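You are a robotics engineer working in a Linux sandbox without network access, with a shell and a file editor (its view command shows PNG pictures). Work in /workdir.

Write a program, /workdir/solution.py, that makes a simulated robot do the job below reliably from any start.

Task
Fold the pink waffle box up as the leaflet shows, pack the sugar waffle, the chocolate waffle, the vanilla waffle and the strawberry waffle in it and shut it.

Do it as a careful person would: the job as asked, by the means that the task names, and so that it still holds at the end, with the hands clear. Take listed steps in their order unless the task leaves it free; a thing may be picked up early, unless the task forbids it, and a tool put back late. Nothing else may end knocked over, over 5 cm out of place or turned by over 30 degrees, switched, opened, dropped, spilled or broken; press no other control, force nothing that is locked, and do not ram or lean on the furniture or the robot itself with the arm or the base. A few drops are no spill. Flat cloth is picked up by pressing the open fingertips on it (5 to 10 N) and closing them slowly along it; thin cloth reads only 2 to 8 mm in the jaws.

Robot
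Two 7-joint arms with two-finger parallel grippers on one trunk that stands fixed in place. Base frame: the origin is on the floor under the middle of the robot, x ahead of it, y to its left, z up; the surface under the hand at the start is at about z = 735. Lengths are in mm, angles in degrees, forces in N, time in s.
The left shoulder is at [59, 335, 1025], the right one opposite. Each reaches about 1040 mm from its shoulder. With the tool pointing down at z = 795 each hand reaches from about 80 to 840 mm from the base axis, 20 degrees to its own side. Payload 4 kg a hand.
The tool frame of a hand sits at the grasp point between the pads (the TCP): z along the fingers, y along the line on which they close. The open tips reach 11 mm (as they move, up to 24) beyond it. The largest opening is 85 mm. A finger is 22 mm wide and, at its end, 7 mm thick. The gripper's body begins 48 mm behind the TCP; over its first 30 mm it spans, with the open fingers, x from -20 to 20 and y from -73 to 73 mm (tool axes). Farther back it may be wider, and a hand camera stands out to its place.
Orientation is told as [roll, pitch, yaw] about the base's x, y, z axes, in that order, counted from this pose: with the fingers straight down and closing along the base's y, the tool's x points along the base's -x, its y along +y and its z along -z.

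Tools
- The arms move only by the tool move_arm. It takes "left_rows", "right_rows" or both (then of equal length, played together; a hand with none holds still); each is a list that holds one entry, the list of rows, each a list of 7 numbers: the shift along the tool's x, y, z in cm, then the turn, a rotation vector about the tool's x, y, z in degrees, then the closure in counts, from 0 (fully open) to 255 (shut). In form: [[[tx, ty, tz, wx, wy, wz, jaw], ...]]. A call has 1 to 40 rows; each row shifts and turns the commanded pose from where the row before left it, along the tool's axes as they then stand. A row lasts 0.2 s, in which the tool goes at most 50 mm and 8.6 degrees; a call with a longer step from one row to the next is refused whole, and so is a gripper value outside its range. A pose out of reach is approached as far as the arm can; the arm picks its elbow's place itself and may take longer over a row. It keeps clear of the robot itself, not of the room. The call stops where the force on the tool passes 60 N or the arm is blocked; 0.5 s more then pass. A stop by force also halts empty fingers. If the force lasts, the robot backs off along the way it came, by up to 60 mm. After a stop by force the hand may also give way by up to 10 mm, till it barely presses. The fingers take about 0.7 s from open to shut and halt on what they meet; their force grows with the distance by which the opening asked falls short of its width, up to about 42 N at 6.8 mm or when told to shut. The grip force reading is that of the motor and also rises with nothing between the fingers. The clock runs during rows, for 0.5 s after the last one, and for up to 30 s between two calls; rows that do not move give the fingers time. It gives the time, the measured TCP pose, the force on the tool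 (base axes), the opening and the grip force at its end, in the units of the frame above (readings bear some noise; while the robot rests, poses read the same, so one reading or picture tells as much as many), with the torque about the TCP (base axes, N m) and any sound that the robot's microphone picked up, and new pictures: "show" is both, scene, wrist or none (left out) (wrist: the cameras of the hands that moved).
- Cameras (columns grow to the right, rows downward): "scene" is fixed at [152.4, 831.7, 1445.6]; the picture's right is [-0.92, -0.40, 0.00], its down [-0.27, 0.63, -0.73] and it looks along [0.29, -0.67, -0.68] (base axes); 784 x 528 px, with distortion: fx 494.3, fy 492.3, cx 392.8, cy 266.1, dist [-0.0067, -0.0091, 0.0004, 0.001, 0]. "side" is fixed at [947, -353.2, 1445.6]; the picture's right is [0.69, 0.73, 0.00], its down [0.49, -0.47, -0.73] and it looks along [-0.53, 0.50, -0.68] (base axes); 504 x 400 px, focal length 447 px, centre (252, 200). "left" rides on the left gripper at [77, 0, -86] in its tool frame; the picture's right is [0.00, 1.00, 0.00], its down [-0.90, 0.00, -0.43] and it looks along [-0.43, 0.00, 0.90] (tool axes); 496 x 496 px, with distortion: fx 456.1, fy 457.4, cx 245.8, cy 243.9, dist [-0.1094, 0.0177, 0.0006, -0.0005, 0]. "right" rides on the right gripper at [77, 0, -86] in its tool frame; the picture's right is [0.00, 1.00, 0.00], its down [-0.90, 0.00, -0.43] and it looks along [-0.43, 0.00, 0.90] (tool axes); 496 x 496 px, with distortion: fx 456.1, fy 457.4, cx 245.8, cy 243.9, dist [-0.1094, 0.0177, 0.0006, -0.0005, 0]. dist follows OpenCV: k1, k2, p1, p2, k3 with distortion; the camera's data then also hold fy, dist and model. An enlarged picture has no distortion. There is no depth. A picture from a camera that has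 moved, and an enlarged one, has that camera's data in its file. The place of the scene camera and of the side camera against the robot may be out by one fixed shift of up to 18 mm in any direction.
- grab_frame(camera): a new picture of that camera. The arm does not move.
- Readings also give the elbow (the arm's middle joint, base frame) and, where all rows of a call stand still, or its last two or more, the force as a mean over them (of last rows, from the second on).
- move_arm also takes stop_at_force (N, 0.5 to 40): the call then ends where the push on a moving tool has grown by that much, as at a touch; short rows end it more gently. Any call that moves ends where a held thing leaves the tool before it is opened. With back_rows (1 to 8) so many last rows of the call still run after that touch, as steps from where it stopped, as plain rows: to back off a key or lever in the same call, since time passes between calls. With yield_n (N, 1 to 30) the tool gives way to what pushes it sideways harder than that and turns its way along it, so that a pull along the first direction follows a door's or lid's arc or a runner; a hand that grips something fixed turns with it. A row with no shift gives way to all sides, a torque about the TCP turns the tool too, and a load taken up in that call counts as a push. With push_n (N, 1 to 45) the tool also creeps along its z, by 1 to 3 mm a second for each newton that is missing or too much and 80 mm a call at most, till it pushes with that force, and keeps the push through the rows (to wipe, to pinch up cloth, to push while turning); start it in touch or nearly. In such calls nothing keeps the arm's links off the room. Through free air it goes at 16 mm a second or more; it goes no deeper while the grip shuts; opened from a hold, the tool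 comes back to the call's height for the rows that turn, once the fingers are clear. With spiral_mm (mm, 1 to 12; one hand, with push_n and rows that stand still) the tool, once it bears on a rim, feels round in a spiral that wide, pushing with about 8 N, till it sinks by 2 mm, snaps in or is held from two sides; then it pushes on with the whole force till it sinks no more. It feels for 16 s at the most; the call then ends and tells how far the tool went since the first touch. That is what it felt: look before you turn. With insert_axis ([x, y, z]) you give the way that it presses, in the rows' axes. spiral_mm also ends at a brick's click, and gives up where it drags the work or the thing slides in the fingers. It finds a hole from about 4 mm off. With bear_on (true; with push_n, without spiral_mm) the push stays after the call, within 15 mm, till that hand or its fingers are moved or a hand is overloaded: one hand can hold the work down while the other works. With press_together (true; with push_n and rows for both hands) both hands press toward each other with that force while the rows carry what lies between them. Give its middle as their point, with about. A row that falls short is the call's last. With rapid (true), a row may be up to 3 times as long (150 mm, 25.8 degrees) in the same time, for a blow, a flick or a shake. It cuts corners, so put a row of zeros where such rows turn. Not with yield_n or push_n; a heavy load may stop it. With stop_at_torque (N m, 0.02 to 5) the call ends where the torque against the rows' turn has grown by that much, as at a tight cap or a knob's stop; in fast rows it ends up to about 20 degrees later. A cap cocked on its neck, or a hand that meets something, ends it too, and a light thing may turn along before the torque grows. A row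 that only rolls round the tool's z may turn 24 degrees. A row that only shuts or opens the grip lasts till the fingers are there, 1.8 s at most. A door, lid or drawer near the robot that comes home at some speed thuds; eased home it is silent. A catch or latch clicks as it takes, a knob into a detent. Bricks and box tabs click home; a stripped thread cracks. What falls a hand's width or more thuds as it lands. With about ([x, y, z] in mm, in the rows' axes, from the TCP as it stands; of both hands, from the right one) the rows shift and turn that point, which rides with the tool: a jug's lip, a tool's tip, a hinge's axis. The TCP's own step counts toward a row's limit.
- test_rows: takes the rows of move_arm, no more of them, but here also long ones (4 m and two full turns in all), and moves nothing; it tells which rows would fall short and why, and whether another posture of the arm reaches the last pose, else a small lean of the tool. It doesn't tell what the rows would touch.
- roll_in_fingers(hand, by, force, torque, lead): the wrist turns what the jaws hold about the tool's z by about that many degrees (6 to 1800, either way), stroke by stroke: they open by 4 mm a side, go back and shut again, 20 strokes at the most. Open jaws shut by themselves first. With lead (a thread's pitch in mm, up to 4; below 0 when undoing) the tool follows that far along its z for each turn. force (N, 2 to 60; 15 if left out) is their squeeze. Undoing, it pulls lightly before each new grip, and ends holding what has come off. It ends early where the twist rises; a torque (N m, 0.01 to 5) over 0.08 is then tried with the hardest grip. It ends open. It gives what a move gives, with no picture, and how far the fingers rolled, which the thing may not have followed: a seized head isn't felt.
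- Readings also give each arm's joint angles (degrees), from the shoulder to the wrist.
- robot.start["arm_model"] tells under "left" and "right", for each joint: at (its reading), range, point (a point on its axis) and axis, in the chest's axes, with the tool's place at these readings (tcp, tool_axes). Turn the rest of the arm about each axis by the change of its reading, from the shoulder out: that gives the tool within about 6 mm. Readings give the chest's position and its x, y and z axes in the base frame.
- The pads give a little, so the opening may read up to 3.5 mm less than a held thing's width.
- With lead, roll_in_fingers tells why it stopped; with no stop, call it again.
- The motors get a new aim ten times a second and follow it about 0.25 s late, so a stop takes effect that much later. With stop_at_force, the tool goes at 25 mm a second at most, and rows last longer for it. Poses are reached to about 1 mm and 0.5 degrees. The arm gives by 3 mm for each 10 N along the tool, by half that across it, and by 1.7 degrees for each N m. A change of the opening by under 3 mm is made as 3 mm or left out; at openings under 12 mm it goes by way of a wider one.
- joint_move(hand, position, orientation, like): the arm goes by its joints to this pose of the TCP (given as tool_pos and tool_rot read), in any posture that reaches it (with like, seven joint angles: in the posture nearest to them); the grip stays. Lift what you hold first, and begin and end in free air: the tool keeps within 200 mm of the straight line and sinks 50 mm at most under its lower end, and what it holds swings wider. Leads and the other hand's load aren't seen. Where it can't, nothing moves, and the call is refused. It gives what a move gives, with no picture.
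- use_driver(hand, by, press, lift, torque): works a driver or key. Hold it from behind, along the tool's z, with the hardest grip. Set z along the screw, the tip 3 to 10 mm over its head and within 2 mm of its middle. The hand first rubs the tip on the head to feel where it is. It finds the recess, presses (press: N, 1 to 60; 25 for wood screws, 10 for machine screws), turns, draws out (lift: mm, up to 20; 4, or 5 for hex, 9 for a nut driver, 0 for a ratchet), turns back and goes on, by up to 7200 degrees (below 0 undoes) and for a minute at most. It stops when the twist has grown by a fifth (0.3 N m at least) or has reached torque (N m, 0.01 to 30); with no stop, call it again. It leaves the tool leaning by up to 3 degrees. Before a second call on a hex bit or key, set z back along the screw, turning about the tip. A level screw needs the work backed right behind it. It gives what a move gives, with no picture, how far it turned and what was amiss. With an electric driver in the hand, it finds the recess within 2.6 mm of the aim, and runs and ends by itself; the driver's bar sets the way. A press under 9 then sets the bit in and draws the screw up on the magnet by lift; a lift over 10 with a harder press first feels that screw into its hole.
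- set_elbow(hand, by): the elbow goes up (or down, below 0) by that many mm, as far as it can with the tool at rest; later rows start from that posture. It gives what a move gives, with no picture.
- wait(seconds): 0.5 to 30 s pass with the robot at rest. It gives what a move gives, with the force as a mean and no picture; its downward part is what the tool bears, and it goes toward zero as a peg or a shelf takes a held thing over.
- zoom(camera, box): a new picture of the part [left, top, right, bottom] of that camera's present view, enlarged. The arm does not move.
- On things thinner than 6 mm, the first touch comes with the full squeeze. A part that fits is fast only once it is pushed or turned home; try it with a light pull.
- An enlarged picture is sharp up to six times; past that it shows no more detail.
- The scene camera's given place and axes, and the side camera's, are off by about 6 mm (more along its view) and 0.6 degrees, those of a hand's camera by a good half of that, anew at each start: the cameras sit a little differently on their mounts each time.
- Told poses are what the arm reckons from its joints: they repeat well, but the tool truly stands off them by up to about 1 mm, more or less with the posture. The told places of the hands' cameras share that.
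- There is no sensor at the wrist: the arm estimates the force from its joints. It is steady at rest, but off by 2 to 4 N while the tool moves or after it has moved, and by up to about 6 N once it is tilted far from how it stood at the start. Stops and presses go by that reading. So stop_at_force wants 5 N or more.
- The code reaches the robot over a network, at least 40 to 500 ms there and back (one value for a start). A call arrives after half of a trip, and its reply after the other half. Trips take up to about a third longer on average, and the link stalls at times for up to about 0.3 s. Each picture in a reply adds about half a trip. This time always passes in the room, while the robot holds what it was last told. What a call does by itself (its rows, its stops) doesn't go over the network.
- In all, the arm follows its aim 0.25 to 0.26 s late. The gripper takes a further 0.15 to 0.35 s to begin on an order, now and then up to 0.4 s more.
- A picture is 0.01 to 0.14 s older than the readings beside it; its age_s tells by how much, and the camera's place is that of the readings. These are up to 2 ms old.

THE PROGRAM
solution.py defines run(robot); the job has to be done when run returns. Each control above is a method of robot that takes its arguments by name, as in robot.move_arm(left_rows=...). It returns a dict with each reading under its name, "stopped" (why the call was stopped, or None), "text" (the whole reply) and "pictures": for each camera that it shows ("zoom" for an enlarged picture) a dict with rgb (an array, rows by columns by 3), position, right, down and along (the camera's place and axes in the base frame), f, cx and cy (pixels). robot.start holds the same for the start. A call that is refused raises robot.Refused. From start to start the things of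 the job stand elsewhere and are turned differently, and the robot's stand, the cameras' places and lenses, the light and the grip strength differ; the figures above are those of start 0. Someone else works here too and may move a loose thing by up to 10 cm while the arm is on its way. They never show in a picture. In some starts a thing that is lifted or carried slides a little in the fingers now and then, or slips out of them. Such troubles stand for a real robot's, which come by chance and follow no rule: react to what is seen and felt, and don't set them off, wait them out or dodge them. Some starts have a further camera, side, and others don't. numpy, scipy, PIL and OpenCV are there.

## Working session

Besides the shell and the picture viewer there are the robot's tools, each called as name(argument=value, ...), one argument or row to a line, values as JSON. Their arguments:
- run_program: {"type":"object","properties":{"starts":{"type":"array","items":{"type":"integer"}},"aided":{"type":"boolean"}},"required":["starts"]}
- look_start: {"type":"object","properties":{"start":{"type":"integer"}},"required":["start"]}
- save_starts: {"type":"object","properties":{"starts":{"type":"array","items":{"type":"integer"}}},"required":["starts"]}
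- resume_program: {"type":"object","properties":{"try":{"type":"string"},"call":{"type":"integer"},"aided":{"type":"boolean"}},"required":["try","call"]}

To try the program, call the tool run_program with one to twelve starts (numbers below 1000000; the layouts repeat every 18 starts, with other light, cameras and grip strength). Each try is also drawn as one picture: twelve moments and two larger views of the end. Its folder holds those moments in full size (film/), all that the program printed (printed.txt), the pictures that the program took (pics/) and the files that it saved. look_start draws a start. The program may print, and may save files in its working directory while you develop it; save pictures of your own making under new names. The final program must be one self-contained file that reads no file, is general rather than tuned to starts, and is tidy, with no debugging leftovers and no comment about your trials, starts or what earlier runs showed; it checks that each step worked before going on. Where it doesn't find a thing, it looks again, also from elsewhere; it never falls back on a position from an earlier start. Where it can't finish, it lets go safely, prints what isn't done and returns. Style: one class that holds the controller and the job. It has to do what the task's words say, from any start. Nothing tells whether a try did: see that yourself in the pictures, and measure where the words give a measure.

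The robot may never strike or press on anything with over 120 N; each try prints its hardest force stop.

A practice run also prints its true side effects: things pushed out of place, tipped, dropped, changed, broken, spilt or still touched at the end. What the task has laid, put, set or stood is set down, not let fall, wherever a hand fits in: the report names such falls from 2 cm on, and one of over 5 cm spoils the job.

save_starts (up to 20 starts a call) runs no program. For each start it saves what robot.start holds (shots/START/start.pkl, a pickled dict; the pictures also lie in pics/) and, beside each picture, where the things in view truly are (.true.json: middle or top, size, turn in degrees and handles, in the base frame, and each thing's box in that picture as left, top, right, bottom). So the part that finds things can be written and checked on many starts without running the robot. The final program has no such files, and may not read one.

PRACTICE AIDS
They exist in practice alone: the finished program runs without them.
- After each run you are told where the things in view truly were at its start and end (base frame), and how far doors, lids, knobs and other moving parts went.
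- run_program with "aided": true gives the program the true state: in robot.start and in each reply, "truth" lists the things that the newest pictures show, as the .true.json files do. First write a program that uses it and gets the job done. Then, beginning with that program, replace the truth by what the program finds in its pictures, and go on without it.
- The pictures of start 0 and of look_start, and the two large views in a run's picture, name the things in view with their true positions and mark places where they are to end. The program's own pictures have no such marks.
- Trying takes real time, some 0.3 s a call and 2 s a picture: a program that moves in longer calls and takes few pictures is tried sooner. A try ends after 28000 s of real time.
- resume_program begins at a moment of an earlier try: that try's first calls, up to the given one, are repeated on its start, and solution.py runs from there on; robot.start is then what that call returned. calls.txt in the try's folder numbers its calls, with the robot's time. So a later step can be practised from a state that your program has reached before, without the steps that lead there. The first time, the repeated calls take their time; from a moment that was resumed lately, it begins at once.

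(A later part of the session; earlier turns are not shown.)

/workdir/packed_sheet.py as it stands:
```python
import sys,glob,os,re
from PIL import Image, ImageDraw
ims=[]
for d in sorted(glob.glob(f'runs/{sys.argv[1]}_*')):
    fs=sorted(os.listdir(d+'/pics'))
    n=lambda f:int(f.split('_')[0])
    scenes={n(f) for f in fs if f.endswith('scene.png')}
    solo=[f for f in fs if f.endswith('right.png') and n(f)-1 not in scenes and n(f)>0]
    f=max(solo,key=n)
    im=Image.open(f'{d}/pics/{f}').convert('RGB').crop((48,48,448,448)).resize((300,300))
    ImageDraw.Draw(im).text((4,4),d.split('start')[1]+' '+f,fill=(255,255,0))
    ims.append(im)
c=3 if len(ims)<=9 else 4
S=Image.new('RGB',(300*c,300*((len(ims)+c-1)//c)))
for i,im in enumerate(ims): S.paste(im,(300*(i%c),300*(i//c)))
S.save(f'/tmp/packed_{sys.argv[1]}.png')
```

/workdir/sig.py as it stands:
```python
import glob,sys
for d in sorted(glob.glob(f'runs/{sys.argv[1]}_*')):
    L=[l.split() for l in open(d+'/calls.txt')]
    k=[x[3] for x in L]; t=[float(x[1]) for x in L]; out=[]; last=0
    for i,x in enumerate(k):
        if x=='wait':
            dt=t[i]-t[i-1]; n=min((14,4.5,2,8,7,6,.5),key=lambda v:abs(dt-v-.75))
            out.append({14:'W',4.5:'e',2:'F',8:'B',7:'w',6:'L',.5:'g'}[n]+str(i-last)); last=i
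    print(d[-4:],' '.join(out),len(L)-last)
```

run_program(
  starts=[8010,8011,8012,8013,8014,8015,8016,8017,8018],
)

```text
start 8010: the program ran to its end; ended at 895 s after 497 calls; force stops 0; side effects: none; picture: runs/122_start8010/film.png
truly, at the start (base frame, mm): pink waffle box middle [414.0, 246.0, 736.0], turned -14.0 degrees; sugar waffle middle [491.0, -229.0, 749.0], turned -38.0 degrees; pink waffle box inside top [414.0, 248.0, 737.0], turned -14.0 degrees; chocolate waffle middle [540.0, -171.0, 749.0], turned -43.0 degrees; vanilla waffle middle [404.0, -156.0, 749.0], turned -41.0 degrees; strawberry waffle middle [452.0, -98.0, 749.0], turned -37.0 degrees; pink waffle box right side middle [541.0, 214.0, 736.0], turned to 0.0 degrees (shut 90.0, open 0.0); pink waffle box right front ear middle [513.0, 106.0, 736.0], turned to -0.0 degrees (shut 90.0, open 0.0); pink waffle box front wall middle [387.0, 140.0, 736.0], turned to -0.0 degrees (shut 90.0, open 0.0); pink waffle box right back ear middle [567.0, 320.0, 736.0], turned to 0.0 degrees (shut 90.0, open 0.0); pink waffle box wall top middle [380.0, 113.0, 736.0], turned to -0.0 degrees (shut 90.0, open 0.0); pink waffle box inner wall middle [374.0, 88.0, 736.0], turned to -0.0 degrees (shut 90.0, open 0.0); pink waffle box back wall middle [441.0, 353.0, 736.0], turned to -0.0 degrees (shut 90.0, open 0.0); waffle tray middle [472.0, -164.0, 741.0], turned -130.0 degrees; waffle box leaflet middle [789.0, 128.0, 868.0], turned -86.0 degrees; pink waffle box left side middle [287.0, 278.0, 736.0], turned to 0.0 degrees (shut 90.0, open 0.0)
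truly, at the end (base frame, mm): pink waffle box inside top [489.0, 100.0, 737.0], turned 0.0 degrees; pink waffle box wall top middle [489.0, 15.0, 785.0], turned to 84.1 degrees (shut 90.0, open 0.0); pink waffle box front wall middle [489.0, 13.0, 761.0], turned to 89.4 degrees (shut 90.0, open 0.0); pink waffle box inner wall middle [489.0, 19.0, 762.0], turned to 95.0 degrees (shut 90.0, open 0.0); pink waffle box lid flap middle [489.0, 23.0, 758.0], turned to 85.1 degrees (shut 90.0, open 0.0); pink waffle box lid middle [489.0, 105.0, 782.0], turned to 94.7 degrees (shut 90.0, open 0.0); pink waffle box left lid wing middle [387.0, 102.0, 762.0], turned to 90.9 degrees (shut 90.0, open 0.0); pink waffle box right lid wing middle [591.0, 102.0, 762.0], turned to 89.3 degrees (shut 90.0, open 0.0); pink waffle box right side middle [595.0, 99.0, 761.0], turned to 90.5 degrees (shut 90.0, open 0.0); pink waffle box left side middle [382.0, 98.0, 761.0], turned to 89.6 degrees (shut 90.0, open 0.0); pink waffle box back wall middle [489.0, 185.0, 761.0], turned to 87.6 degrees (shut 90.0, open 0.0); waffle tray middle [472.0, -164.0, 741.0], turned -130.0 degrees; waffle box leaflet middle [789.0, 128.0, 868.0], turned -86.0 degrees
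truly, parts that move: pink waffle box right side turns from 90 (shut) to 0 (open) degrees: 0 at the start, 0 to 140.1 on the way, 90.5 at the end; pink waffle box right front ear turns from 90 (shut) to 0 (open) degrees: -0 at the start, -9 to 147.6 on the way, 89.6 at the end; pink waffle box front wall turns from 90 (shut) to 0 (open) degrees: -0 at the start, -0 to 90.9 on the way, 89.4 at the end; pink waffle box right back ear turns from 90 (shut) to 0 (open) degrees: 0 at the start, -9 to 147.8 on the way, 89.5 at the end; pink waffle box wall top turns from 90 (shut) to 0 (open) degrees: -0 at the start, -0 to 99.5 on the way, 84.1 at the end; pink waffle box inner wall turns from 90 (shut) to 0 (open) degrees: -0 at the start, -0 to 108 on the way, 95 at the end; pink waffle box back wall turns from 90 (shut) to 0 (open) degrees: -0 at the start, -7.4 to 91.2 on the way, 87.6 at the end; pink waffle box left side turns from 90 (shut) to 0 (open) degrees: 0 at the start, 0 to 141.7 on the way, 89.6 at the end
The box is folded, packed and shut.

start 8011: the program ran to its end; ended at 805 s after 460 calls; force stops 0; side effects: none; picture: runs/122_start8011/film.png
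truly, at the start (base frame, mm): pink waffle box middle [380.0, 149.0, 736.0], turned -6.0 degrees; sugar waffle middle [392.0, -152.0, 749.0], turned 135.0 degrees; pink waffle box inside top [380.0, 150.0, 737.0], turned -6.0 degrees; chocolate waffle middle [336.0, -204.0, 749.0], turned 130.0 degrees; vanilla waffle middle [470.0, -235.0, 749.0], turned 132.0 degrees; strawberry waffle middle [415.0, -287.0, 749.0], turned 136.0 degrees; pink waffle box right front ear middle [498.0, 24.0, 736.0], turned to -0.0 degrees (shut 90.0, open 0.0); pink waffle box front wall middle [368.0, 39.0, 736.0], turned to -0.0 degrees (shut 90.0, open 0.0); pink waffle box right side middle [510.0, 136.0, 736.0], turned to 0.0 degrees (shut 90.0, open 0.0); pink waffle box wall top middle [366.0, 13.0, 736.0], turned to -0.0 degrees (shut 90.0, open 0.0); pink waffle box inner wall middle [363.0, -14.0, 736.0], turned to -0.0 degrees (shut 90.0, open 0.0); pink waffle box right back ear middle [521.0, 244.0, 736.0], turned to 0.0 degrees (shut 90.0, open 0.0); waffle tray middle [403.0, -219.0, 741.0], turned 43.0 degrees; waffle box leaflet middle [738.0, 118.0, 868.0], turned -92.0 degrees; pink waffle box back wall middle [391.0, 258.0, 736.0], turned to -0.0 degrees (shut 90.0, open 0.0); pink waffle box left front ear middle [239.0, 51.0, 736.0], turned to -0.0 degrees (shut 90.0, open 0.0)
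truly, at the end (base frame, mm): pink waffle box middle [489.0, 52.0, 736.0], turned -1.0 degrees; pink waffle box inside top [489.0, 53.0, 737.0], turned -1.0 degrees; pink waffle box wall top middle [488.0, -31.0, 785.0], turned to 84.5 degrees (shut 90.0, open 0.0); pink waffle box front wall middle [488.0, -34.0, 761.0], turned to 89.4 degrees (shut 90.0, open 0.0); pink waffle box inner wall middle [488.0, -28.0, 762.0], turned to 94.7 degrees (shut 90.0, open 0.0); pink waffle box lid flap middle [488.0, -24.0, 758.0], turned to 85.1 degrees (shut 90.0, open 0.0); pink waffle box lid middle [489.0, 58.0, 782.0], turned to 94.7 degrees (shut 90.0, open 0.0); pink waffle box left lid wing middle [387.0, 56.0, 762.0], turned to 90.9 degrees (shut 90.0, open 0.0); pink waffle box right lid wing middle [591.0, 54.0, 762.0], turned to 90.4 degrees (shut 90.0, open 0.0); pink waffle box left side middle [383.0, 53.0, 761.0], turned to 89.6 degrees (shut 90.0, open 0.0); pink waffle box right side middle [595.0, 51.0, 761.0], turned to 90.1 degrees (shut 90.0, open 0.0); pink waffle box back wall middle [490.0, 138.0, 761.0], turned to 87.6 degrees (shut 90.0, open 0.0); waffle tray middle [403.0, -219.0, 741.0], turned 43.0 degrees; waffle box leaflet middle [738.0, 118.0, 868.0], turned -92.0 degrees
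truly, parts that move: pink waffle box right front ear turns from 90 (shut) to 0 (open) degrees: -0 at the start, -12.5 to 145.3 on the way, 89.6 at the end; pink waffle box front wall turns from 90 (shut) to 0 (open) degrees: -0 at the start, -0 to 90.6 on the way, 89.4 at the end; pink waffle box right side turns from 90 (shut) to 0 (open) degrees: 0 at the start, 0 to 141.8 on the way, 90.1 at the end; pink waffle box wall top turns from 90 (shut) to 0 (open) degrees: -0 at the start, -0 to 99.7 on the way, 84.5 at the end; pink waffle box inner wall turns from 90 (shut) to 0 (open) degrees: -0 at the start, -0 to 107.6 on the way, 94.7 at the end; pink waffle box right back ear turns from 90 (shut) to 0 (open) degrees: 0 at the start, -12.5 to 148 on the way, 89.5 at the end; pink waffle box back wall turns from 90 (shut) to 0 (open) degrees: -0 at the start, -0 to 91 on the way, 87.6 at the end; pink waffle box left front ear turns from 90 (shut) to 0 (open) degrees: -0 at the start, -14.6 to 146.5 on the way, 89.6 at the end
The box is folded, packed and shut.

start 8012: the program ran to its end; ended at 764 s after 460 calls; force stops 0; side effects: none; picture: runs/122_start8012/film.png
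truly, at the start (base frame, mm): pink waffle box middle [400.0, 254.0, 736.0], turned 9.0 degrees; sugar waffle middle [447.0, -116.0, 749.0], turned 158.0 degrees; pink waffle box inside top [400.0, 255.0, 737.0], turned 9.0 degrees; chocolate waffle middle [416.0, -185.0, 749.0], turned 153.0 degrees; vanilla waffle middle [551.0, -162.0, 749.0], turned 155.0 degrees; strawberry waffle middle [520.0, -232.0, 749.0], turned 159.0 degrees; waffle tray middle [483.0, -174.0, 741.0], turned 66.0 degrees; pink waffle box right front ear middle [546.0, 164.0, 736.0], turned to -0.0 degrees (shut 90.0, open 0.0); pink waffle box right side middle [529.0, 274.0, 736.0], turned to 0.0 degrees (shut 90.0, open 0.0); pink waffle box front wall middle [417.0, 145.0, 736.0], turned to -0.0 degrees (shut 90.0, open 0.0); pink waffle box wall top middle [422.0, 118.0, 736.0], turned to -0.0 degrees (shut 90.0, open 0.0); pink waffle box inner wall middle [426.0, 92.0, 736.0], turned to -0.0 degrees (shut 90.0, open 0.0); waffle box leaflet middle [783.0, 182.0, 868.0], turned -90.0 degrees; pink waffle box right back ear middle [511.0, 382.0, 736.0], turned to 0.0 degrees (shut 90.0, open 0.0); pink waffle box back wall middle [383.0, 362.0, 736.0], turned to -0.0 degrees (shut 90.0, open 0.0); pink waffle box left front ear middle [289.0, 123.0, 736.0], turned to -0.0 degrees (shut 90.0, open 0.0)
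truly, at the end (base frame, mm): pink waffle box inside top [490.0, 77.0, 737.0], turned 0.0 degrees; pink waffle box wall top middle [490.0, -7.0, 785.0], turned to 84.2 degrees (shut 90.0, open 0.0); pink waffle box front wall middle [490.0, -10.0, 761.0], turned to 89.4 degrees (shut 90.0, open 0.0); pink waffle box inner wall middle [490.0, -4.0, 762.0], turned to 94.9 degrees (shut 90.0, open 0.0); pink waffle box lid flap middle [490.0, 0.0, 759.0], turned to 85.5 degrees (shut 90.0, open 0.0); pink waffle box lid middle [490.0, 82.0, 782.0], turned to 94.3 degrees (shut 90.0, open 0.0); pink waffle box left lid wing middle [387.0, 79.0, 763.0], turned to 89.4 degrees (shut 90.0, open 0.0); pink waffle box right lid wing middle [592.0, 80.0, 763.0], turned to 90.0 degrees (shut 90.0, open 0.0); pink waffle box left side middle [383.0, 75.0, 761.0], turned to 89.5 degrees (shut 90.0, open 0.0); pink waffle box right side middle [596.0, 76.0, 761.0], turned to 89.9 degrees (shut 90.0, open 0.0); waffle tray middle [483.0, -174.0, 741.0], turned 66.0 degrees; pink waffle box back wall middle [489.0, 162.0, 761.0], turned to 87.6 degrees (shut 90.0, open 0.0); waffle box leaflet middle [783.0, 182.0, 868.0], turned -90.0 degrees
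truly, parts that move: pink waffle box right front ear turns from 90 (shut) to 0 (open) degrees: -0 at the start, -12.3 to 147.5 on the way, 89.6 at the end; pink waffle box right side turns from 90 (shut) to 0 (open) degrees: 0 at the start, 0 to 141.7 on the way, 89.9 at the end; pink waffle box front wall turns from 90 (shut) to 0 (open) degrees: -0 at the start, -0 to 89.8 on the way, 89.4 at the end; pink waffle box wall top turns from 90 (shut) to 0 (open) degrees: -0 at the start, -0 to 98.5 on the way, 84.2 at the end; pink waffle box inner wall turns from 90 (shut) to 0 (open) degrees: -0 at the start, -0 to 108.3 on the way, 94.9 at the end; pink waffle box right back ear turns from 90 (shut) to 0 (open) degrees: 0 at the start, -12.2 to 151.6 on the way, 89.4 at the end; pink waffle box back wall turns from 90 (shut) to 0 (open) degrees: -0 at the start, -0.2 to 90.6 on the way, 87.6 at the end; pink waffle box left front ear turns from 90 (shut) to 0 (open) degrees: -0 at the start, -15 to 147.7 on the way, 89.6 at the end
The box is folded, packed and shut.

start 8013: the program ran to its end; ended at 833 s after 481 calls; force stops 0; side effects: none; picture: runs/122_start8013/film.png
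truly, at the start (base frame, mm): pink waffle box middle [447.0, 351.0, 736.0], turned 9.0 degrees; sugar waffle middle [344.0, -9.0, 749.0], turned 174.0 degrees; pink waffle box inside top [447.0, 352.0, 737.0], turned 9.0 degrees; chocolate waffle middle [333.0, -84.0, 749.0], turned 169.0 degrees; vanilla waffle middle [457.0, -25.0, 749.0], turned 171.0 degrees; strawberry waffle middle [446.0, -100.0, 749.0], turned 175.0 degrees; pink waffle box right side middle [576.0, 371.0, 736.0], turned to 0.0 degrees (shut 90.0, open 0.0); pink waffle box back wall middle [430.0, 459.0, 736.0], turned to -0.0 degrees (shut 90.0, open 0.0); pink waffle box right back ear middle [559.0, 479.0, 736.0], turned to 0.0 degrees (shut 90.0, open 0.0); waffle tray middle [395.0, -54.0, 741.0], turned 82.0 degrees; pink waffle box front wall middle [464.0, 242.0, 736.0], turned to -0.0 degrees (shut 90.0, open 0.0); pink waffle box right front ear middle [593.0, 260.0, 736.0], turned to -0.0 degrees (shut 90.0, open 0.0); pink waffle box wall top middle [468.0, 215.0, 736.0], turned to -0.0 degrees (shut 90.0, open 0.0); pink waffle box left side middle [318.0, 331.0, 736.0], turned to 0.0 degrees (shut 90.0, open 0.0); pink waffle box lid middle [414.0, 564.0, 736.0], turned to 0.0 degrees (shut 90.0, open 0.0); pink waffle box left back ear middle [302.0, 439.0, 736.0], turned to 0.0 degrees (shut 90.0, open 0.0)
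truly, at the end (base frame, mm): pink waffle box middle [474.0, 131.0, 736.0], turned -6.0 degrees; pink waffle box inside top [474.0, 133.0, 737.0], turned -6.0 degrees; pink waffle box wall top middle [466.0, 49.0, 785.0], turned to 84.4 degrees (shut 90.0, open 0.0); pink waffle box front wall middle [465.0, 46.0, 761.0], turned to 89.4 degrees (shut 90.0, open 0.0); pink waffle box inner wall middle [466.0, 52.0, 762.0], turned to 94.7 degrees (shut 90.0, open 0.0); pink waffle box lid flap middle [466.0, 56.0, 758.0], turned to 85.1 degrees (shut 90.0, open 0.0); pink waffle box lid middle [475.0, 138.0, 782.0], turned to 94.7 degrees (shut 90.0, open 0.0); waffle tray middle [395.0, -54.0, 741.0], turned 82.0 degrees; pink waffle box left lid wing middle [373.0, 145.0, 762.0], turned to 90.7 degrees (shut 90.0, open 0.0); pink waffle box right lid wing middle [576.0, 125.0, 762.0], turned to 89.4 degrees (shut 90.0, open 0.0); pink waffle box left side middle [368.0, 142.0, 761.0], turned to 89.6 degrees (shut 90.0, open 0.0); pink waffle box back wall middle [483.0, 218.0, 761.0], turned to 87.6 degrees (shut 90.0, open 0.0); pink waffle box right side middle [580.0, 121.0, 761.0], turned to 90.0 degrees (shut 90.0, open 0.0); pink waffle box left back ear middle [403.0, 222.0, 761.0], turned to 89.5 degrees (shut 90.0, open 0.0); waffle box leaflet middle [792.0, 295.0, 868.0], turned -91.0 degrees
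truly, parts that move: pink waffle box right side turns from 90 (shut) to 0 (open) degrees: 0 at the start, 0 to 142.1 on the way, 90 at the end; pink waffle box back wall turns from 90 (shut) to 0 (open) degrees: -0 at the start, -0.1 to 90.8 on the way, 87.6 at the end; pink waffle box right back ear turns from 90 (shut) to 0 (open) degrees: 0 at the start, -12.9 to 147.8 on the way, 89.4 at the end; pink waffle box front wall turns from 90 (shut) to 0 (open) degrees: -0 at the start, -0 to 90.5 on the way, 89.4 at the end; pink waffle box right front ear turns from 90 (shut) to 0 (open) degrees: -0 at the start, -0.5 to 145.7 on the way, 89.6 at the end; pink waffle box wall top turns from 90 (shut) to 0 (open) degrees: -0 at the start, -0 to 99.8 on the way, 84.4 at the end; pink waffle box left side turns from 90 (shut) to 0 (open) degrees: 0 at the start, 0 to 144 on the way, 89.6 at the end; pink waffle box lid turns from 90 (shut) to 0 (open) degrees: 0 at the start, -0.9 to 94.7 on the way, 94.7 at the end
The box is folded, packed and shut.

start 8014: the program ran to its end; ended at 748 s after 457 calls; force stops 0; side effects: none; picture: runs/122_start8014/film.png
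truly, at the start (base frame, mm): pink waffle box middle [415.0, 73.0, 736.0], turned -7.0 degrees; sugar waffle middle [476.0, -308.0, 749.0], turned 18.0 degrees; pink waffle box inside top [416.0, 74.0, 737.0], turned -7.0 degrees; chocolate waffle middle [455.0, -235.0, 749.0], turned 13.0 degrees; vanilla waffle middle [367.0, -339.0, 749.0], turned 15.0 degrees; strawberry waffle middle [346.0, -266.0, 749.0], turned 19.0 degrees; pink waffle box front wall middle [402.0, -36.0, 736.0], turned to -0.0 degrees (shut 90.0, open 0.0); pink waffle box right side middle [545.0, 57.0, 736.0], turned to 0.0 degrees (shut 90.0, open 0.0); pink waffle box wall top middle [399.0, -63.0, 736.0], turned to -0.0 degrees (shut 90.0, open 0.0); pink waffle box right front ear middle [531.0, -54.0, 736.0], turned to -0.0 degrees (shut 90.0, open 0.0); pink waffle box inner wall middle [395.0, -90.0, 736.0], turned to -0.0 degrees (shut 90.0, open 0.0); pink waffle box back wall middle [429.0, 182.0, 736.0], turned to -0.0 degrees (shut 90.0, open 0.0); pink waffle box right back ear middle [558.0, 166.0, 736.0], turned to 0.0 degrees (shut 90.0, open 0.0); pink waffle box left side middle [286.0, 89.0, 736.0], turned to 0.0 degrees (shut 90.0, open 0.0); pink waffle box left front ear middle [272.0, -22.0, 736.0], turned to -0.0 degrees (shut 90.0, open 0.0); waffle box leaflet middle [733.0, 135.0, 868.0], turned -93.0 degrees
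truly, at the end (base frame, mm): pink waffle box inside top [443.0, -56.0, 737.0], turned 0.0 degrees; pink waffle box wall top middle [443.0, -140.0, 785.0], turned to 84.1 degrees (shut 90.0, open 0.0); pink waffle box front wall middle [443.0, -143.0, 761.0], turned to 89.4 degrees (shut 90.0, open 0.0); pink waffle box inner wall middle [443.0, -137.0, 762.0], turned to 95.0 degrees (shut 90.0, open 0.0); pink waffle box lid flap middle [443.0, -133.0, 758.0], turned to 85.1 degrees (shut 90.0, open 0.0); pink waffle box lid middle [443.0, -51.0, 782.0], turned to 94.7 degrees (shut 90.0, open 0.0); waffle tray middle [411.0, -287.0, 741.0], turned -74.0 degrees; pink waffle box left lid wing middle [341.0, -53.0, 762.0], turned to 89.8 degrees (shut 90.0, open 0.0); pink waffle box left side middle [337.0, -57.0, 761.0], turned to 89.5 degrees (shut 90.0, open 0.0); pink waffle box right lid wing middle [545.0, -54.0, 762.0], turned to 90.5 degrees (shut 90.0, open 0.0); pink waffle box right side middle [550.0, -58.0, 761.0], turned to 89.8 degrees (shut 90.0, open 0.0); pink waffle box back wall middle [444.0, 29.0, 761.0], turned to 87.6 degrees (shut 90.0, open 0.0); waffle box leaflet middle [733.0, 135.0, 868.0], turned -93.0 degrees
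truly, parts that move: pink waffle box front wall turns from 90 (shut) to 0 (open) degrees: -0 at the start, -0 to 90.7 on the way, 89.4 at the end; pink waffle box right side turns from 90 (shut) to 0 (open) degrees: 0 at the start, 0 to 141.9 on the way, 89.8 at the end; pink waffle box wall top turns from 90 (shut) to 0 (open) degrees: -0 at the start, -0 to 99.9 on the way, 84.1 at the end; pink waffle box right front ear turns from 90 (shut) to 0 (open) degrees: -0 at the start, -12.6 to 146.6 on the way, 89.6 at the end; pink waffle box inner wall turns from 90 (shut) to 0 (open) degrees: -0 at the start, -0 to 107.2 on the way, 95 at the end; pink waffle box back wall turns from 90 (shut) to 0 (open) degrees: -0 at the start, -0.1 to 90.5 on the way, 87.6 at the end; pink waffle box right back ear turns from 90 (shut) to 0 (open) degrees: 0 at the start, -12.6 to 146.7 on the way, 89.4 at the end; pink waffle box left side turns from 90 (shut) to 0 (open) degrees: 0 at the start, 0 to 143.2 on the way, 89.5 at the end
The box is folded, packed and shut.

start 8015: the program ran to its end; ended at 841 s after 481 calls; force stops 0; side effects: none; picture: runs/122_start8015/film.png
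truly, at the start (base frame, mm): pink waffle box middle [349.0, 253.0, 736.0], turned -7.0 degrees; sugar waffle middle [437.0, -159.0, 749.0], turned 56.0 degrees; pink waffle box inside top [350.0, 255.0, 737.0], turned -7.0 degrees; chocolate waffle middle [376.0, -114.0, 749.0], turned 51.0 degrees; vanilla waffle middle [369.0, -251.0, 749.0], turned 53.0 degrees; strawberry waffle middle [308.0, -206.0, 749.0], turned 57.0 degrees; pink waffle box right front ear middle [465.0, 126.0, 736.0], turned to -0.0 degrees (shut 90.0, open 0.0); pink waffle box right side middle [479.0, 237.0, 736.0], turned to 0.0 degrees (shut 90.0, open 0.0); waffle box leaflet middle [739.0, 102.0, 868.0], turned -87.0 degrees; pink waffle box right back ear middle [492.0, 345.0, 736.0], turned to 0.0 degrees (shut 90.0, open 0.0); pink waffle box front wall middle [335.0, 144.0, 736.0], turned to -0.0 degrees (shut 90.0, open 0.0); pink waffle box wall top middle [332.0, 117.0, 736.0], turned to -0.0 degrees (shut 90.0, open 0.0); pink waffle box inner wall middle [329.0, 91.0, 736.0], turned to -0.0 degrees (shut 90.0, open 0.0); waffle tray middle [372.0, -182.0, 741.0], turned -36.0 degrees; pink waffle box back wall middle [363.0, 362.0, 736.0], turned to -0.0 degrees (shut 90.0, open 0.0); pink waffle box right lid wing middle [497.0, 455.0, 736.0], turned to 0.0 degrees (shut 90.0, open 0.0)
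truly, at the end (base frame, mm): pink waffle box middle [494.0, 81.0, 736.0], turned 1.0 degrees; pink waffle box inside top [494.0, 83.0, 737.0], turned 1.0 degrees; pink waffle box wall top middle [496.0, -2.0, 785.0], turned to 84.0 degrees (shut 90.0, open 0.0); pink waffle box front wall middle [496.0, -4.0, 761.0], turned to 89.4 degrees (shut 90.0, open 0.0); pink waffle box inner wall middle [496.0, 2.0, 762.0], turned to 95.1 degrees (shut 90.0, open 0.0); pink waffle box lid flap middle [496.0, 6.0, 758.0], turned to 85.1 degrees (shut 90.0, open 0.0); pink waffle box lid middle [494.0, 88.0, 782.0], turned to 94.7 degrees (shut 90.0, open 0.0); pink waffle box left lid wing middle [393.0, 84.0, 762.0], turned to 91.2 degrees (shut 90.0, open 0.0); pink waffle box right lid wing middle [597.0, 87.0, 762.0], turned to 89.3 degrees (shut 90.0, open 0.0); pink waffle box right side middle [601.0, 83.0, 761.0], turned to 90.2 degrees (shut 90.0, open 0.0); pink waffle box left side middle [388.0, 80.0, 761.0], turned to 89.6 degrees (shut 90.0, open 0.0); pink waffle box back wall middle [493.0, 168.0, 761.0], turned to 87.6 degrees (shut 90.0, open 0.0); waffle tray middle [372.0, -182.0, 741.0], turned -36.0 degrees; waffle box leaflet middle [739.0, 102.0, 868.0], turned -87.0 degrees
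truly, parts that move: pink waffle box right front ear turns from 90 (shut) to 0 (open) degrees: -0 at the start, -13.6 to 145.2 on the way, 89.6 at the end; pink waffle box right side turns from 90 (shut) to 0 (open) degrees: 0 at the start, 0 to 142.4 on the way, 90.2 at the end; pink waffle box right back ear turns from 90 (shut) to 0 (open) degrees: 0 at the start, -13.6 to 148.8 on the way, 89.5 at the end; pink waffle box front wall turns from 90 (shut) to 0 (open) degrees: -0 at the start, -0 to 90.5 on the way, 89.4 at the end; pink waffle box wall top turns from 90 (shut) to 0 (open) degrees: -0 at the start, -0 to 99.7 on the way, 84 at the end; pink waffle box inner wall turns from 90 (shut) to 0 (open) degrees: -0 at the start, -0 to 109.3 on the way, 95.1 at the end; pink waffle box back wall turns from 90 (shut) to 0 (open) degrees: -0 at the start, -0.1 to 91.1 on the way, 87.6 at the end; pink waffle box right lid wing turns from 90 (shut) to 0 (open) degrees: 0 at the start, 0 to 151.9 on the way, 89.3 at the end
Trying again: the waffle is not where it should be.
The box is folded, packed and shut.

start 8016: the program ran to its end; ended at 848 s after 457 calls; force stops 0; side effects: none; picture: runs/122_start8016/film.png
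truly, at the start (base frame, mm): pink waffle box middle [450.0, 194.0, 736.0], turned -23.0 degrees; sugar waffle middle [549.0, -71.0, 749.0], turned 112.0 degrees; pink waffle box inside top [450.0, 195.0, 737.0], turned -23.0 degrees; chocolate waffle middle [478.0, -97.0, 749.0], turned 107.0 degrees; vanilla waffle middle [589.0, -178.0, 749.0], turned 109.0 degrees; strawberry waffle middle [518.0, -204.0, 749.0], turned 113.0 degrees; pink waffle box back wall middle [493.0, 295.0, 736.0], turned to -0.0 degrees (shut 90.0, open 0.0); waffle tray middle [534.0, -138.0, 741.0], turned 20.0 degrees; pink waffle box right side middle [570.0, 143.0, 736.0], turned to 0.0 degrees (shut 90.0, open 0.0); pink waffle box right back ear middle [613.0, 243.0, 736.0], turned to 0.0 degrees (shut 90.0, open 0.0); pink waffle box front wall middle [407.0, 93.0, 736.0], turned to -0.0 degrees (shut 90.0, open 0.0); pink waffle box left side middle [330.0, 245.0, 736.0], turned to 0.0 degrees (shut 90.0, open 0.0); pink waffle box left back ear middle [373.0, 345.0, 736.0], turned to 0.0 degrees (shut 90.0, open 0.0); pink waffle box lid middle [534.0, 392.0, 736.0], turned to 0.0 degrees (shut 90.0, open 0.0); pink waffle box wall top middle [396.0, 68.0, 736.0], turned to -0.0 degrees (shut 90.0, open 0.0); pink waffle box right front ear middle [526.0, 40.0, 736.0], turned to -0.0 degrees (shut 90.0, open 0.0)
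truly, at the end (base frame, mm): pink waffle box inside top [487.0, 121.0, 737.0], turned 0.0 degrees; pink waffle box wall top middle [487.0, 37.0, 785.0], turned to 85.1 degrees (shut 90.0, open 0.0); pink waffle box front wall middle [487.0, 34.0, 761.0], turned to 89.4 degrees (shut 90.0, open 0.0); pink waffle box inner wall middle [487.0, 40.0, 761.0], turned to 94.1 degrees (shut 90.0, open 0.0); pink waffle box lid flap middle [487.0, 44.0, 758.0], turned to 85.1 degrees (shut 90.0, open 0.0); pink waffle box lid middle [487.0, 126.0, 782.0], turned to 94.7 degrees (shut 90.0, open 0.0); pink waffle box left lid wing middle [386.0, 124.0, 762.0], turned to 92.2 degrees (shut 90.0, open 0.0); pink waffle box right lid wing middle [589.0, 124.0, 762.0], turned to 89.8 degrees (shut 90.0, open 0.0); pink waffle box left side middle [381.0, 120.0, 761.0], turned to 89.6 degrees (shut 90.0, open 0.0); pink waffle box right side middle [593.0, 120.0, 761.0], turned to 90.4 degrees (shut 90.0, open 0.0); pink waffle box back wall middle [487.0, 207.0, 761.0], turned to 87.6 degrees (shut 90.0, open 0.0); waffle tray middle [534.0, -138.0, 741.0], turned 20.0 degrees; waffle box leaflet middle [830.0, 238.0, 868.0], turned -94.0 degrees
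truly, parts that move: pink waffle box back wall turns from 90 (shut) to 0 (open) degrees: -0 at the start, -0.1 to 90.9 on the way, 87.6 at the end; pink waffle box right side turns from 90 (shut) to 0 (open) degrees: 0 at the start, 0 to 140.9 on the way, 90.4 at the end; pink waffle box right back ear turns from 90 (shut) to 0 (open) degrees: 0 at the start, -10.6 to 149.6 on the way, 89.5 at the end; pink waffle box front wall turns from 90 (shut) to 0 (open) degrees: -0 at the start, -0 to 90.6 on the way, 89.4 at the end; pink waffle box left side turns from 90 (shut) to 0 (open) degrees: 0 at the start, 0 to 143.7 on the way, 89.6 at the end; pink waffle box left back ear turns from 90 (shut) to 0 (open) degrees: 0 at the start, -17.9 to 148.5 on the way, 89.5 at the end; pink waffle box lid turns from 90 (shut) to 0 (open) degrees: 0 at the start, -1 to 94.7 on the way, 94.7 at the end; pink waffle box wall top turns from 90 (shut) to 0 (open) degrees: -0 at the start, -0 to 99.8 on the way, 85.1 at the end
The box is folded, packed and shut.

start 8017: the program ran to its end; ended at 773 s after 454 calls; force stops 0; side effects: none; picture: runs/122_start8017/film.png
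truly, at the start (base frame, mm): pink waffle box middle [417.0, 228.0, 736.0], turned 9.0 degrees; sugar waffle middle [411.0, -136.0, 749.0], turned 164.0 degrees; pink waffle box inside top [417.0, 229.0, 737.0], turned 9.0 degrees; chocolate waffle middle [388.0, -208.0, 749.0], turned 159.0 degrees; vanilla waffle middle [520.0, -170.0, 749.0], turned 161.0 degrees; strawberry waffle middle [497.0, -242.0, 749.0], turned 165.0 degrees; waffle tray middle [454.0, -189.0, 741.0], turned 72.0 degrees; pink waffle box front wall middle [434.0, 119.0, 736.0], turned to -0.0 degrees (shut 90.0, open 0.0); pink waffle box wall top middle [438.0, 92.0, 736.0], turned to -0.0 degrees (shut 90.0, open 0.0); pink waffle box inner wall middle [442.0, 66.0, 736.0], turned to -0.0 degrees (shut 90.0, open 0.0); pink waffle box right front ear middle [563.0, 137.0, 736.0], turned to -0.0 degrees (shut 90.0, open 0.0); pink waffle box left front ear middle [305.0, 97.0, 736.0], turned to -0.0 degrees (shut 90.0, open 0.0); pink waffle box right side middle [546.0, 247.0, 736.0], turned to 0.0 degrees (shut 90.0, open 0.0); pink waffle box left side middle [288.0, 208.0, 736.0], turned to 0.0 degrees (shut 90.0, open 0.0); pink waffle box back wall middle [400.0, 336.0, 736.0], turned to -0.0 degrees (shut 90.0, open 0.0); pink waffle box right back ear middle [529.0, 355.0, 736.0], turned to 0.0 degrees (shut 90.0, open 0.0)
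truly, at the end (base frame, mm): pink waffle box inside top [476.0, 35.0, 737.0], turned 0.0 degrees; pink waffle box wall top middle [476.0, -50.0, 785.0], turned to 84.2 degrees (shut 90.0, open 0.0); pink waffle box front wall middle [476.0, -52.0, 761.0], turned to 89.4 degrees (shut 90.0, open 0.0); pink waffle box inner wall middle [476.0, -46.0, 762.0], turned to 94.9 degrees (shut 90.0, open 0.0); pink waffle box lid flap middle [476.0, -42.0, 758.0], turned to 85.1 degrees (shut 90.0, open 0.0); pink waffle box lid middle [476.0, 40.0, 782.0], turned to 94.7 degrees (shut 90.0, open 0.0); waffle tray middle [454.0, -189.0, 741.0], turned 72.0 degrees; pink waffle box left lid wing middle [374.0, 37.0, 762.0], turned to 91.4 degrees (shut 90.0, open 0.0); pink waffle box right lid wing middle [578.0, 37.0, 762.0], turned to 89.3 degrees (shut 90.0, open 0.0); pink waffle box left side middle [369.0, 33.0, 761.0], turned to 89.6 degrees (shut 90.0, open 0.0); pink waffle box right side middle [582.0, 34.0, 761.0], turned to 90.0 degrees (shut 90.0, open 0.0); pink waffle box back wall middle [475.0, 120.0, 761.0], turned to 87.6 degrees (shut 90.0, open 0.0); waffle box leaflet middle [794.0, 197.0, 868.0], turned -77.0 degrees
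truly, parts that move: pink waffle box front wall turns from 90 (shut) to 0 (open) degrees: -0 at the start, -0 to 90.5 on the way, 89.4 at the end; pink waffle box wall top turns from 90 (shut) to 0 (open) degrees: -0 at the start, -0 to 99.4 on the way, 84.2 at the end; pink waffle box inner wall turns from 90 (shut) to 0 (open) degrees: -0 at the start, -0 to 108.6 on the way, 94.9 at the end; pink waffle box right front ear turns from 90 (shut) to 0 (open) degrees: -0 at the start, -13.6 to 147.5 on the way, 89.6 at the end; pink waffle box left front ear turns from 90 (shut) to 0 (open) degrees: -0 at the start, -14.5 to 147.5 on the way, 89.6 at the end; pink waffle box right side turns from 90 (shut) to 0 (open) degrees: 0 at the start, 0 to 142.4 on the way, 90 at the end; pink waffle box left side turns from 90 (shut) to 0 (open) degrees: 0 at the start, 0 to 142.8 on the way, 89.6 at the end; pink waffle box back wall turns from 90 (shut) to 0 (open) degrees: -0 at the start, -0.1 to 91.1 on the way, 87.6 at the end
The box is folded, packed and shut.

start 8018: the program ran to its end; ended at 869 s after 460 calls; force stops 0; side effects: none; picture: runs/122_start8018/film.png
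truly, at the start (base frame, mm): pink waffle box middle [407.0, 234.0, 736.0], turned -18.0 degrees; sugar waffle middle [494.0, -220.0, 749.0], turned -43.0 degrees; pink waffle box inside top [408.0, 236.0, 737.0], turned -18.0 degrees; chocolate waffle middle [548.0, -166.0, 749.0], turned -48.0 degrees; vanilla waffle middle [413.0, -140.0, 749.0], turned -46.0 degrees; strawberry waffle middle [467.0, -85.0, 749.0], turned -42.0 degrees; pink waffle box right side middle [531.0, 193.0, 736.0], turned to 0.0 degrees (shut 90.0, open 0.0); waffle tray middle [481.0, -153.0, 741.0], turned -135.0 degrees; pink waffle box right front ear middle [496.0, 87.0, 736.0], turned to -0.0 degrees (shut 90.0, open 0.0); pink waffle box right back ear middle [565.0, 297.0, 736.0], turned to 0.0 degrees (shut 90.0, open 0.0); pink waffle box front wall middle [373.0, 130.0, 736.0], turned to -0.0 degrees (shut 90.0, open 0.0); pink waffle box wall top middle [364.0, 104.0, 736.0], turned to -0.0 degrees (shut 90.0, open 0.0); pink waffle box back wall middle [442.0, 339.0, 736.0], turned to -0.0 degrees (shut 90.0, open 0.0); pink waffle box inner wall middle [356.0, 79.0, 736.0], turned to -0.0 degrees (shut 90.0, open 0.0); waffle box leaflet middle [787.0, 79.0, 868.0], turned -96.0 degrees; pink waffle box right lid wing middle [591.0, 404.0, 736.0], turned to 0.0 degrees (shut 90.0, open 0.0)
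truly, at the end (base frame, mm): pink waffle box middle [482.0, 113.0, 736.0], turned -3.0 degrees; pink waffle box inside top [482.0, 114.0, 737.0], turned -3.0 degrees; pink waffle box wall top middle [478.0, 30.0, 785.0], turned to 85.1 degrees (shut 90.0, open 0.0); pink waffle box front wall middle [478.0, 27.0, 761.0], turned to 89.4 degrees (shut 90.0, open 0.0); pink waffle box inner wall middle [478.0, 33.0, 761.0], turned to 94.0 degrees (shut 90.0, open 0.0); pink waffle box lid flap middle [478.0, 37.0, 758.0], turned to 85.1 degrees (shut 90.0, open 0.0); pink waffle box lid middle [482.0, 119.0, 782.0], turned to 94.7 degrees (shut 90.0, open 0.0); pink waffle box left lid wing middle [380.0, 121.0, 762.0], turned to 91.6 degrees (shut 90.0, open 0.0); pink waffle box right lid wing middle [584.0, 111.0, 762.0], turned to 89.4 degrees (shut 90.0, open 0.0); pink waffle box left side middle [376.0, 118.0, 761.0], turned to 89.6 degrees (shut 90.0, open 0.0); pink waffle box right side middle [588.0, 108.0, 761.0], turned to 90.1 degrees (shut 90.0, open 0.0); pink waffle box back wall middle [486.0, 199.0, 761.0], turned to 87.6 degrees (shut 90.0, open 0.0); waffle tray middle [481.0, -153.0, 741.0], turned -135.0 degrees; waffle box leaflet middle [787.0, 79.0, 868.0], turned -96.0 degrees
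truly, parts that move: pink waffle box right side turns from 90 (shut) to 0 (open) degrees: 0 at the start, 0 to 142 on the way, 90.1 at the end; pink waffle box right front ear turns from 90 (shut) to 0 (open) degrees: -0 at the start, -12.9 to 145.6 on the way, 89.6 at the end; pink waffle box right back ear turns from 90 (shut) to 0 (open) degrees: 0 at the start, -12.8 to 146.9 on the way, 89.5 at the end; pink waffle box front wall turns from 90 (shut) to 0 (open) degrees: -0 at the start, -0 to 90.5 on the way, 89.4 at the end; pink waffle box wall top turns from 90 (shut) to 0 (open) degrees: -0 at the start, -0 to 99.6 on the way, 85.1 at the end; pink waffle box back wall turns from 90 (shut) to 0 (open) degrees: -0 at the start, -0.1 to 90.7 on the way, 87.6 at the end; pink waffle box inner wall turns from 90 (shut) to 0 (open) degrees: -0 at the start, -0 to 108.1 on the way, 94 at the end; pink waffle box right lid wing turns from 90 (shut) to 0 (open) degrees: 0 at the start, 0 to 155.7 on the way, 89.4 at the end
The box is folded, packed and shut.
```

```bash
cd /workdir && python3 packed_sheet.py 122 && python3 sig.py 122
```

```text
8010 W33 W41 e23 e4 e39 e23 e4 F25 B30 w43 w27 w28 g36 g27 g27 g27 L52 8
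8011 W33 W40 e23 e4 e23 e4 F26 B30 w28 w43 w27 g37 g28 g27 g27 L52 8
8012 W33 W40 e23 e4 e23 e4 F26 B30 w43 w27 w27 g36 g28 g28 g27 L53 8
8013 W32 W41 e23 e4 e38 e4 F25 B30 w43 w27 w28 g37 g27 g27 g3 g27 g3 L54 8
8014 W32 W40 e23 e4 e23 e4 F25 B30 w43 w27 w28 g36 g27 g27 g27 L53 8
8015 W32 W40 e24 e4 e23 e4 F25 B30 w28 w43 w27 g36 g28 g27 g50 L52 8
8016 W33 W40 e23 e4 e23 e4 F26 B30 w43 w26 w28 g36 g27 g27 g27 L52 8
8017 W32 W40 e23 e4 e23 e4 F25 B30 w43 w26 w27 g36 g27 g27 g27 L52 8
8018 W32 W40 e24 e4 e23 e4 F25 B30 w42 w27 w27 g37 g28 g29 g28 L52 8
```

View /tmp/packed_122.png

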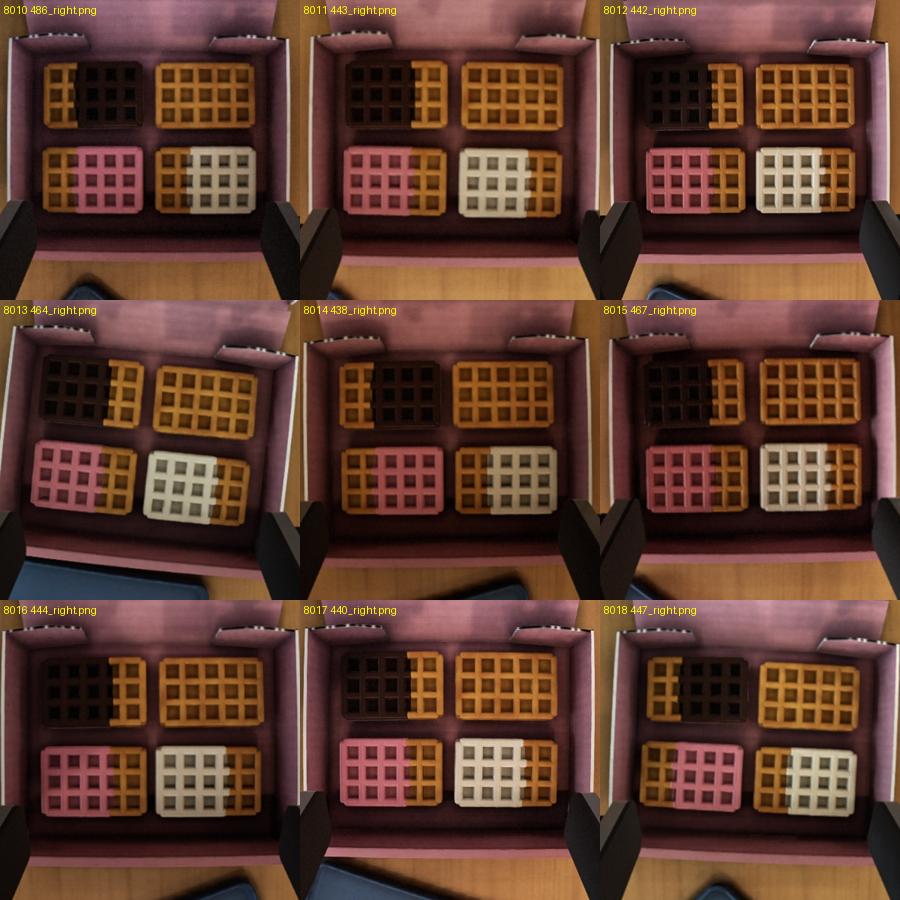

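View /workdir/runs/122_start8010/film.png

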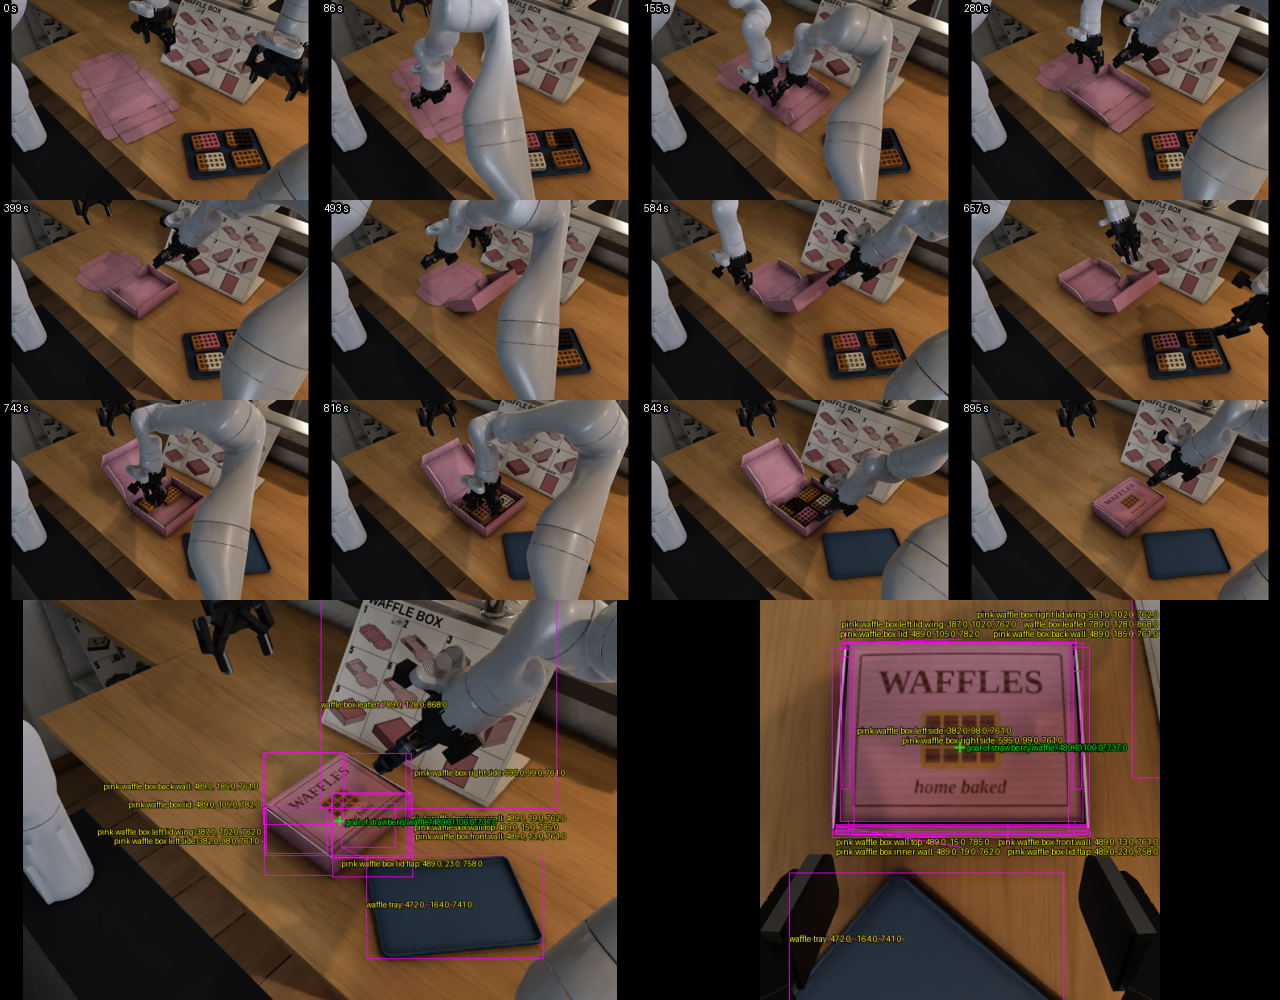

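```bash
cd /workdir && cat sig.py; ls runs/122_start8010; sed -n 80,150p runs/122_start8010/calls.txt | cut -c1-200
```

```text
import glob,sys
for d in sorted(glob.glob(f'runs/{sys.argv[1]}_*')):
    L=[l.split() for l in open(d+'/calls.txt')]
    k=[x[3] for x in L]; t=[float(x[1]) for x in L]; out=[]; last=0
    for i,x in enumerate(k):
        if x=='wait':
            dt=t[i]-t[i-1]; n=min((14,4.5,2,8,7,6,.5),key=lambda v:abs(dt-v-.75))
            out.append({14:'W',4.5:'e',2:'F',8:'B',7:'w',6:'L',.5:'g'}[n]+str(i-last)); last=i
    print(d[-4:],' '.join(out),len(L)-last)
calls.txt
film
film.png
pics
printed.txt
solution.py
80 165.7 s grab_frame
81 166.1 s grab_frame
82 166.6 s grab_frame
83 167.0 s grab_frame
84 169.8 s move_arm
85 170.1 s grab_frame
86 170.6 s grab_frame
87 171.0 s grab_frame
88 171.4 s grab_frame
89 173.1 s move_arm
90 174.7 s move_arm
91 176.1 s move_arm
92 176.4 s grab_frame
93 176.8 s grab_frame
94 177.3 s grab_frame
95 177.7 s grab_frame
96 180.9 s move_arm
97 186.5 s move_arm
98 191.8 s wait
99 193.6 s move_arm
100 196.6 s move_arm
101 200.7 s move_arm
102 206.0 s wait
103 207.6 s move_arm
104 209.2 s move_arm
105 210.8 s move_arm
106 213.4 s move_arm
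107 215.6 s move_arm
108 215.8 s grab_frame
109 216.3 s grab_frame
110 216.7 s grab_frame
111 217.2 s grab_frame
112 221.5 s move_arm
113 224.4 s move_arm
114 224.7 s grab_frame
115 225.2 s grab_frame
116 225.6 s grab_frame
117 226.0 s grab_frame
118 227.8 s move_arm
119 230.3 s move_arm
120 233.3 s move_arm
121 236.3 s move_arm
122 238.3 s move_arm
123 238.6 s grab_frame
124 239.1 s grab_frame
125 239.5 s grab_frame
126 239.9 s grab_frame
127 242.6 s move_arm
128 242.9 s grab_frame
129 243.3 s grab_frame
130 243.7 s grab_frame
131 244.2 s grab_frame
132 245.9 s move_arm
133 247.5 s move_arm
134 248.9 s move_arm
135 249.2 s grab_frame
136 249.6 s grab_frame
137 250.1 s grab_frame
138 250.5 s grab_frame
139 254.5 s move_arm
140 258.7 s move_arm
141 264.0 s wait
142 265.6 s move_arm
143 267.4 s move_arm
144 270.7 s move_arm
145 272.9 s move_arm
146 273.3 s grab_frame
147 273.7 s grab_frame
148 274.2 s grab_frame
149 274.6 s grab_frame
150 280.1 s move_arm
```

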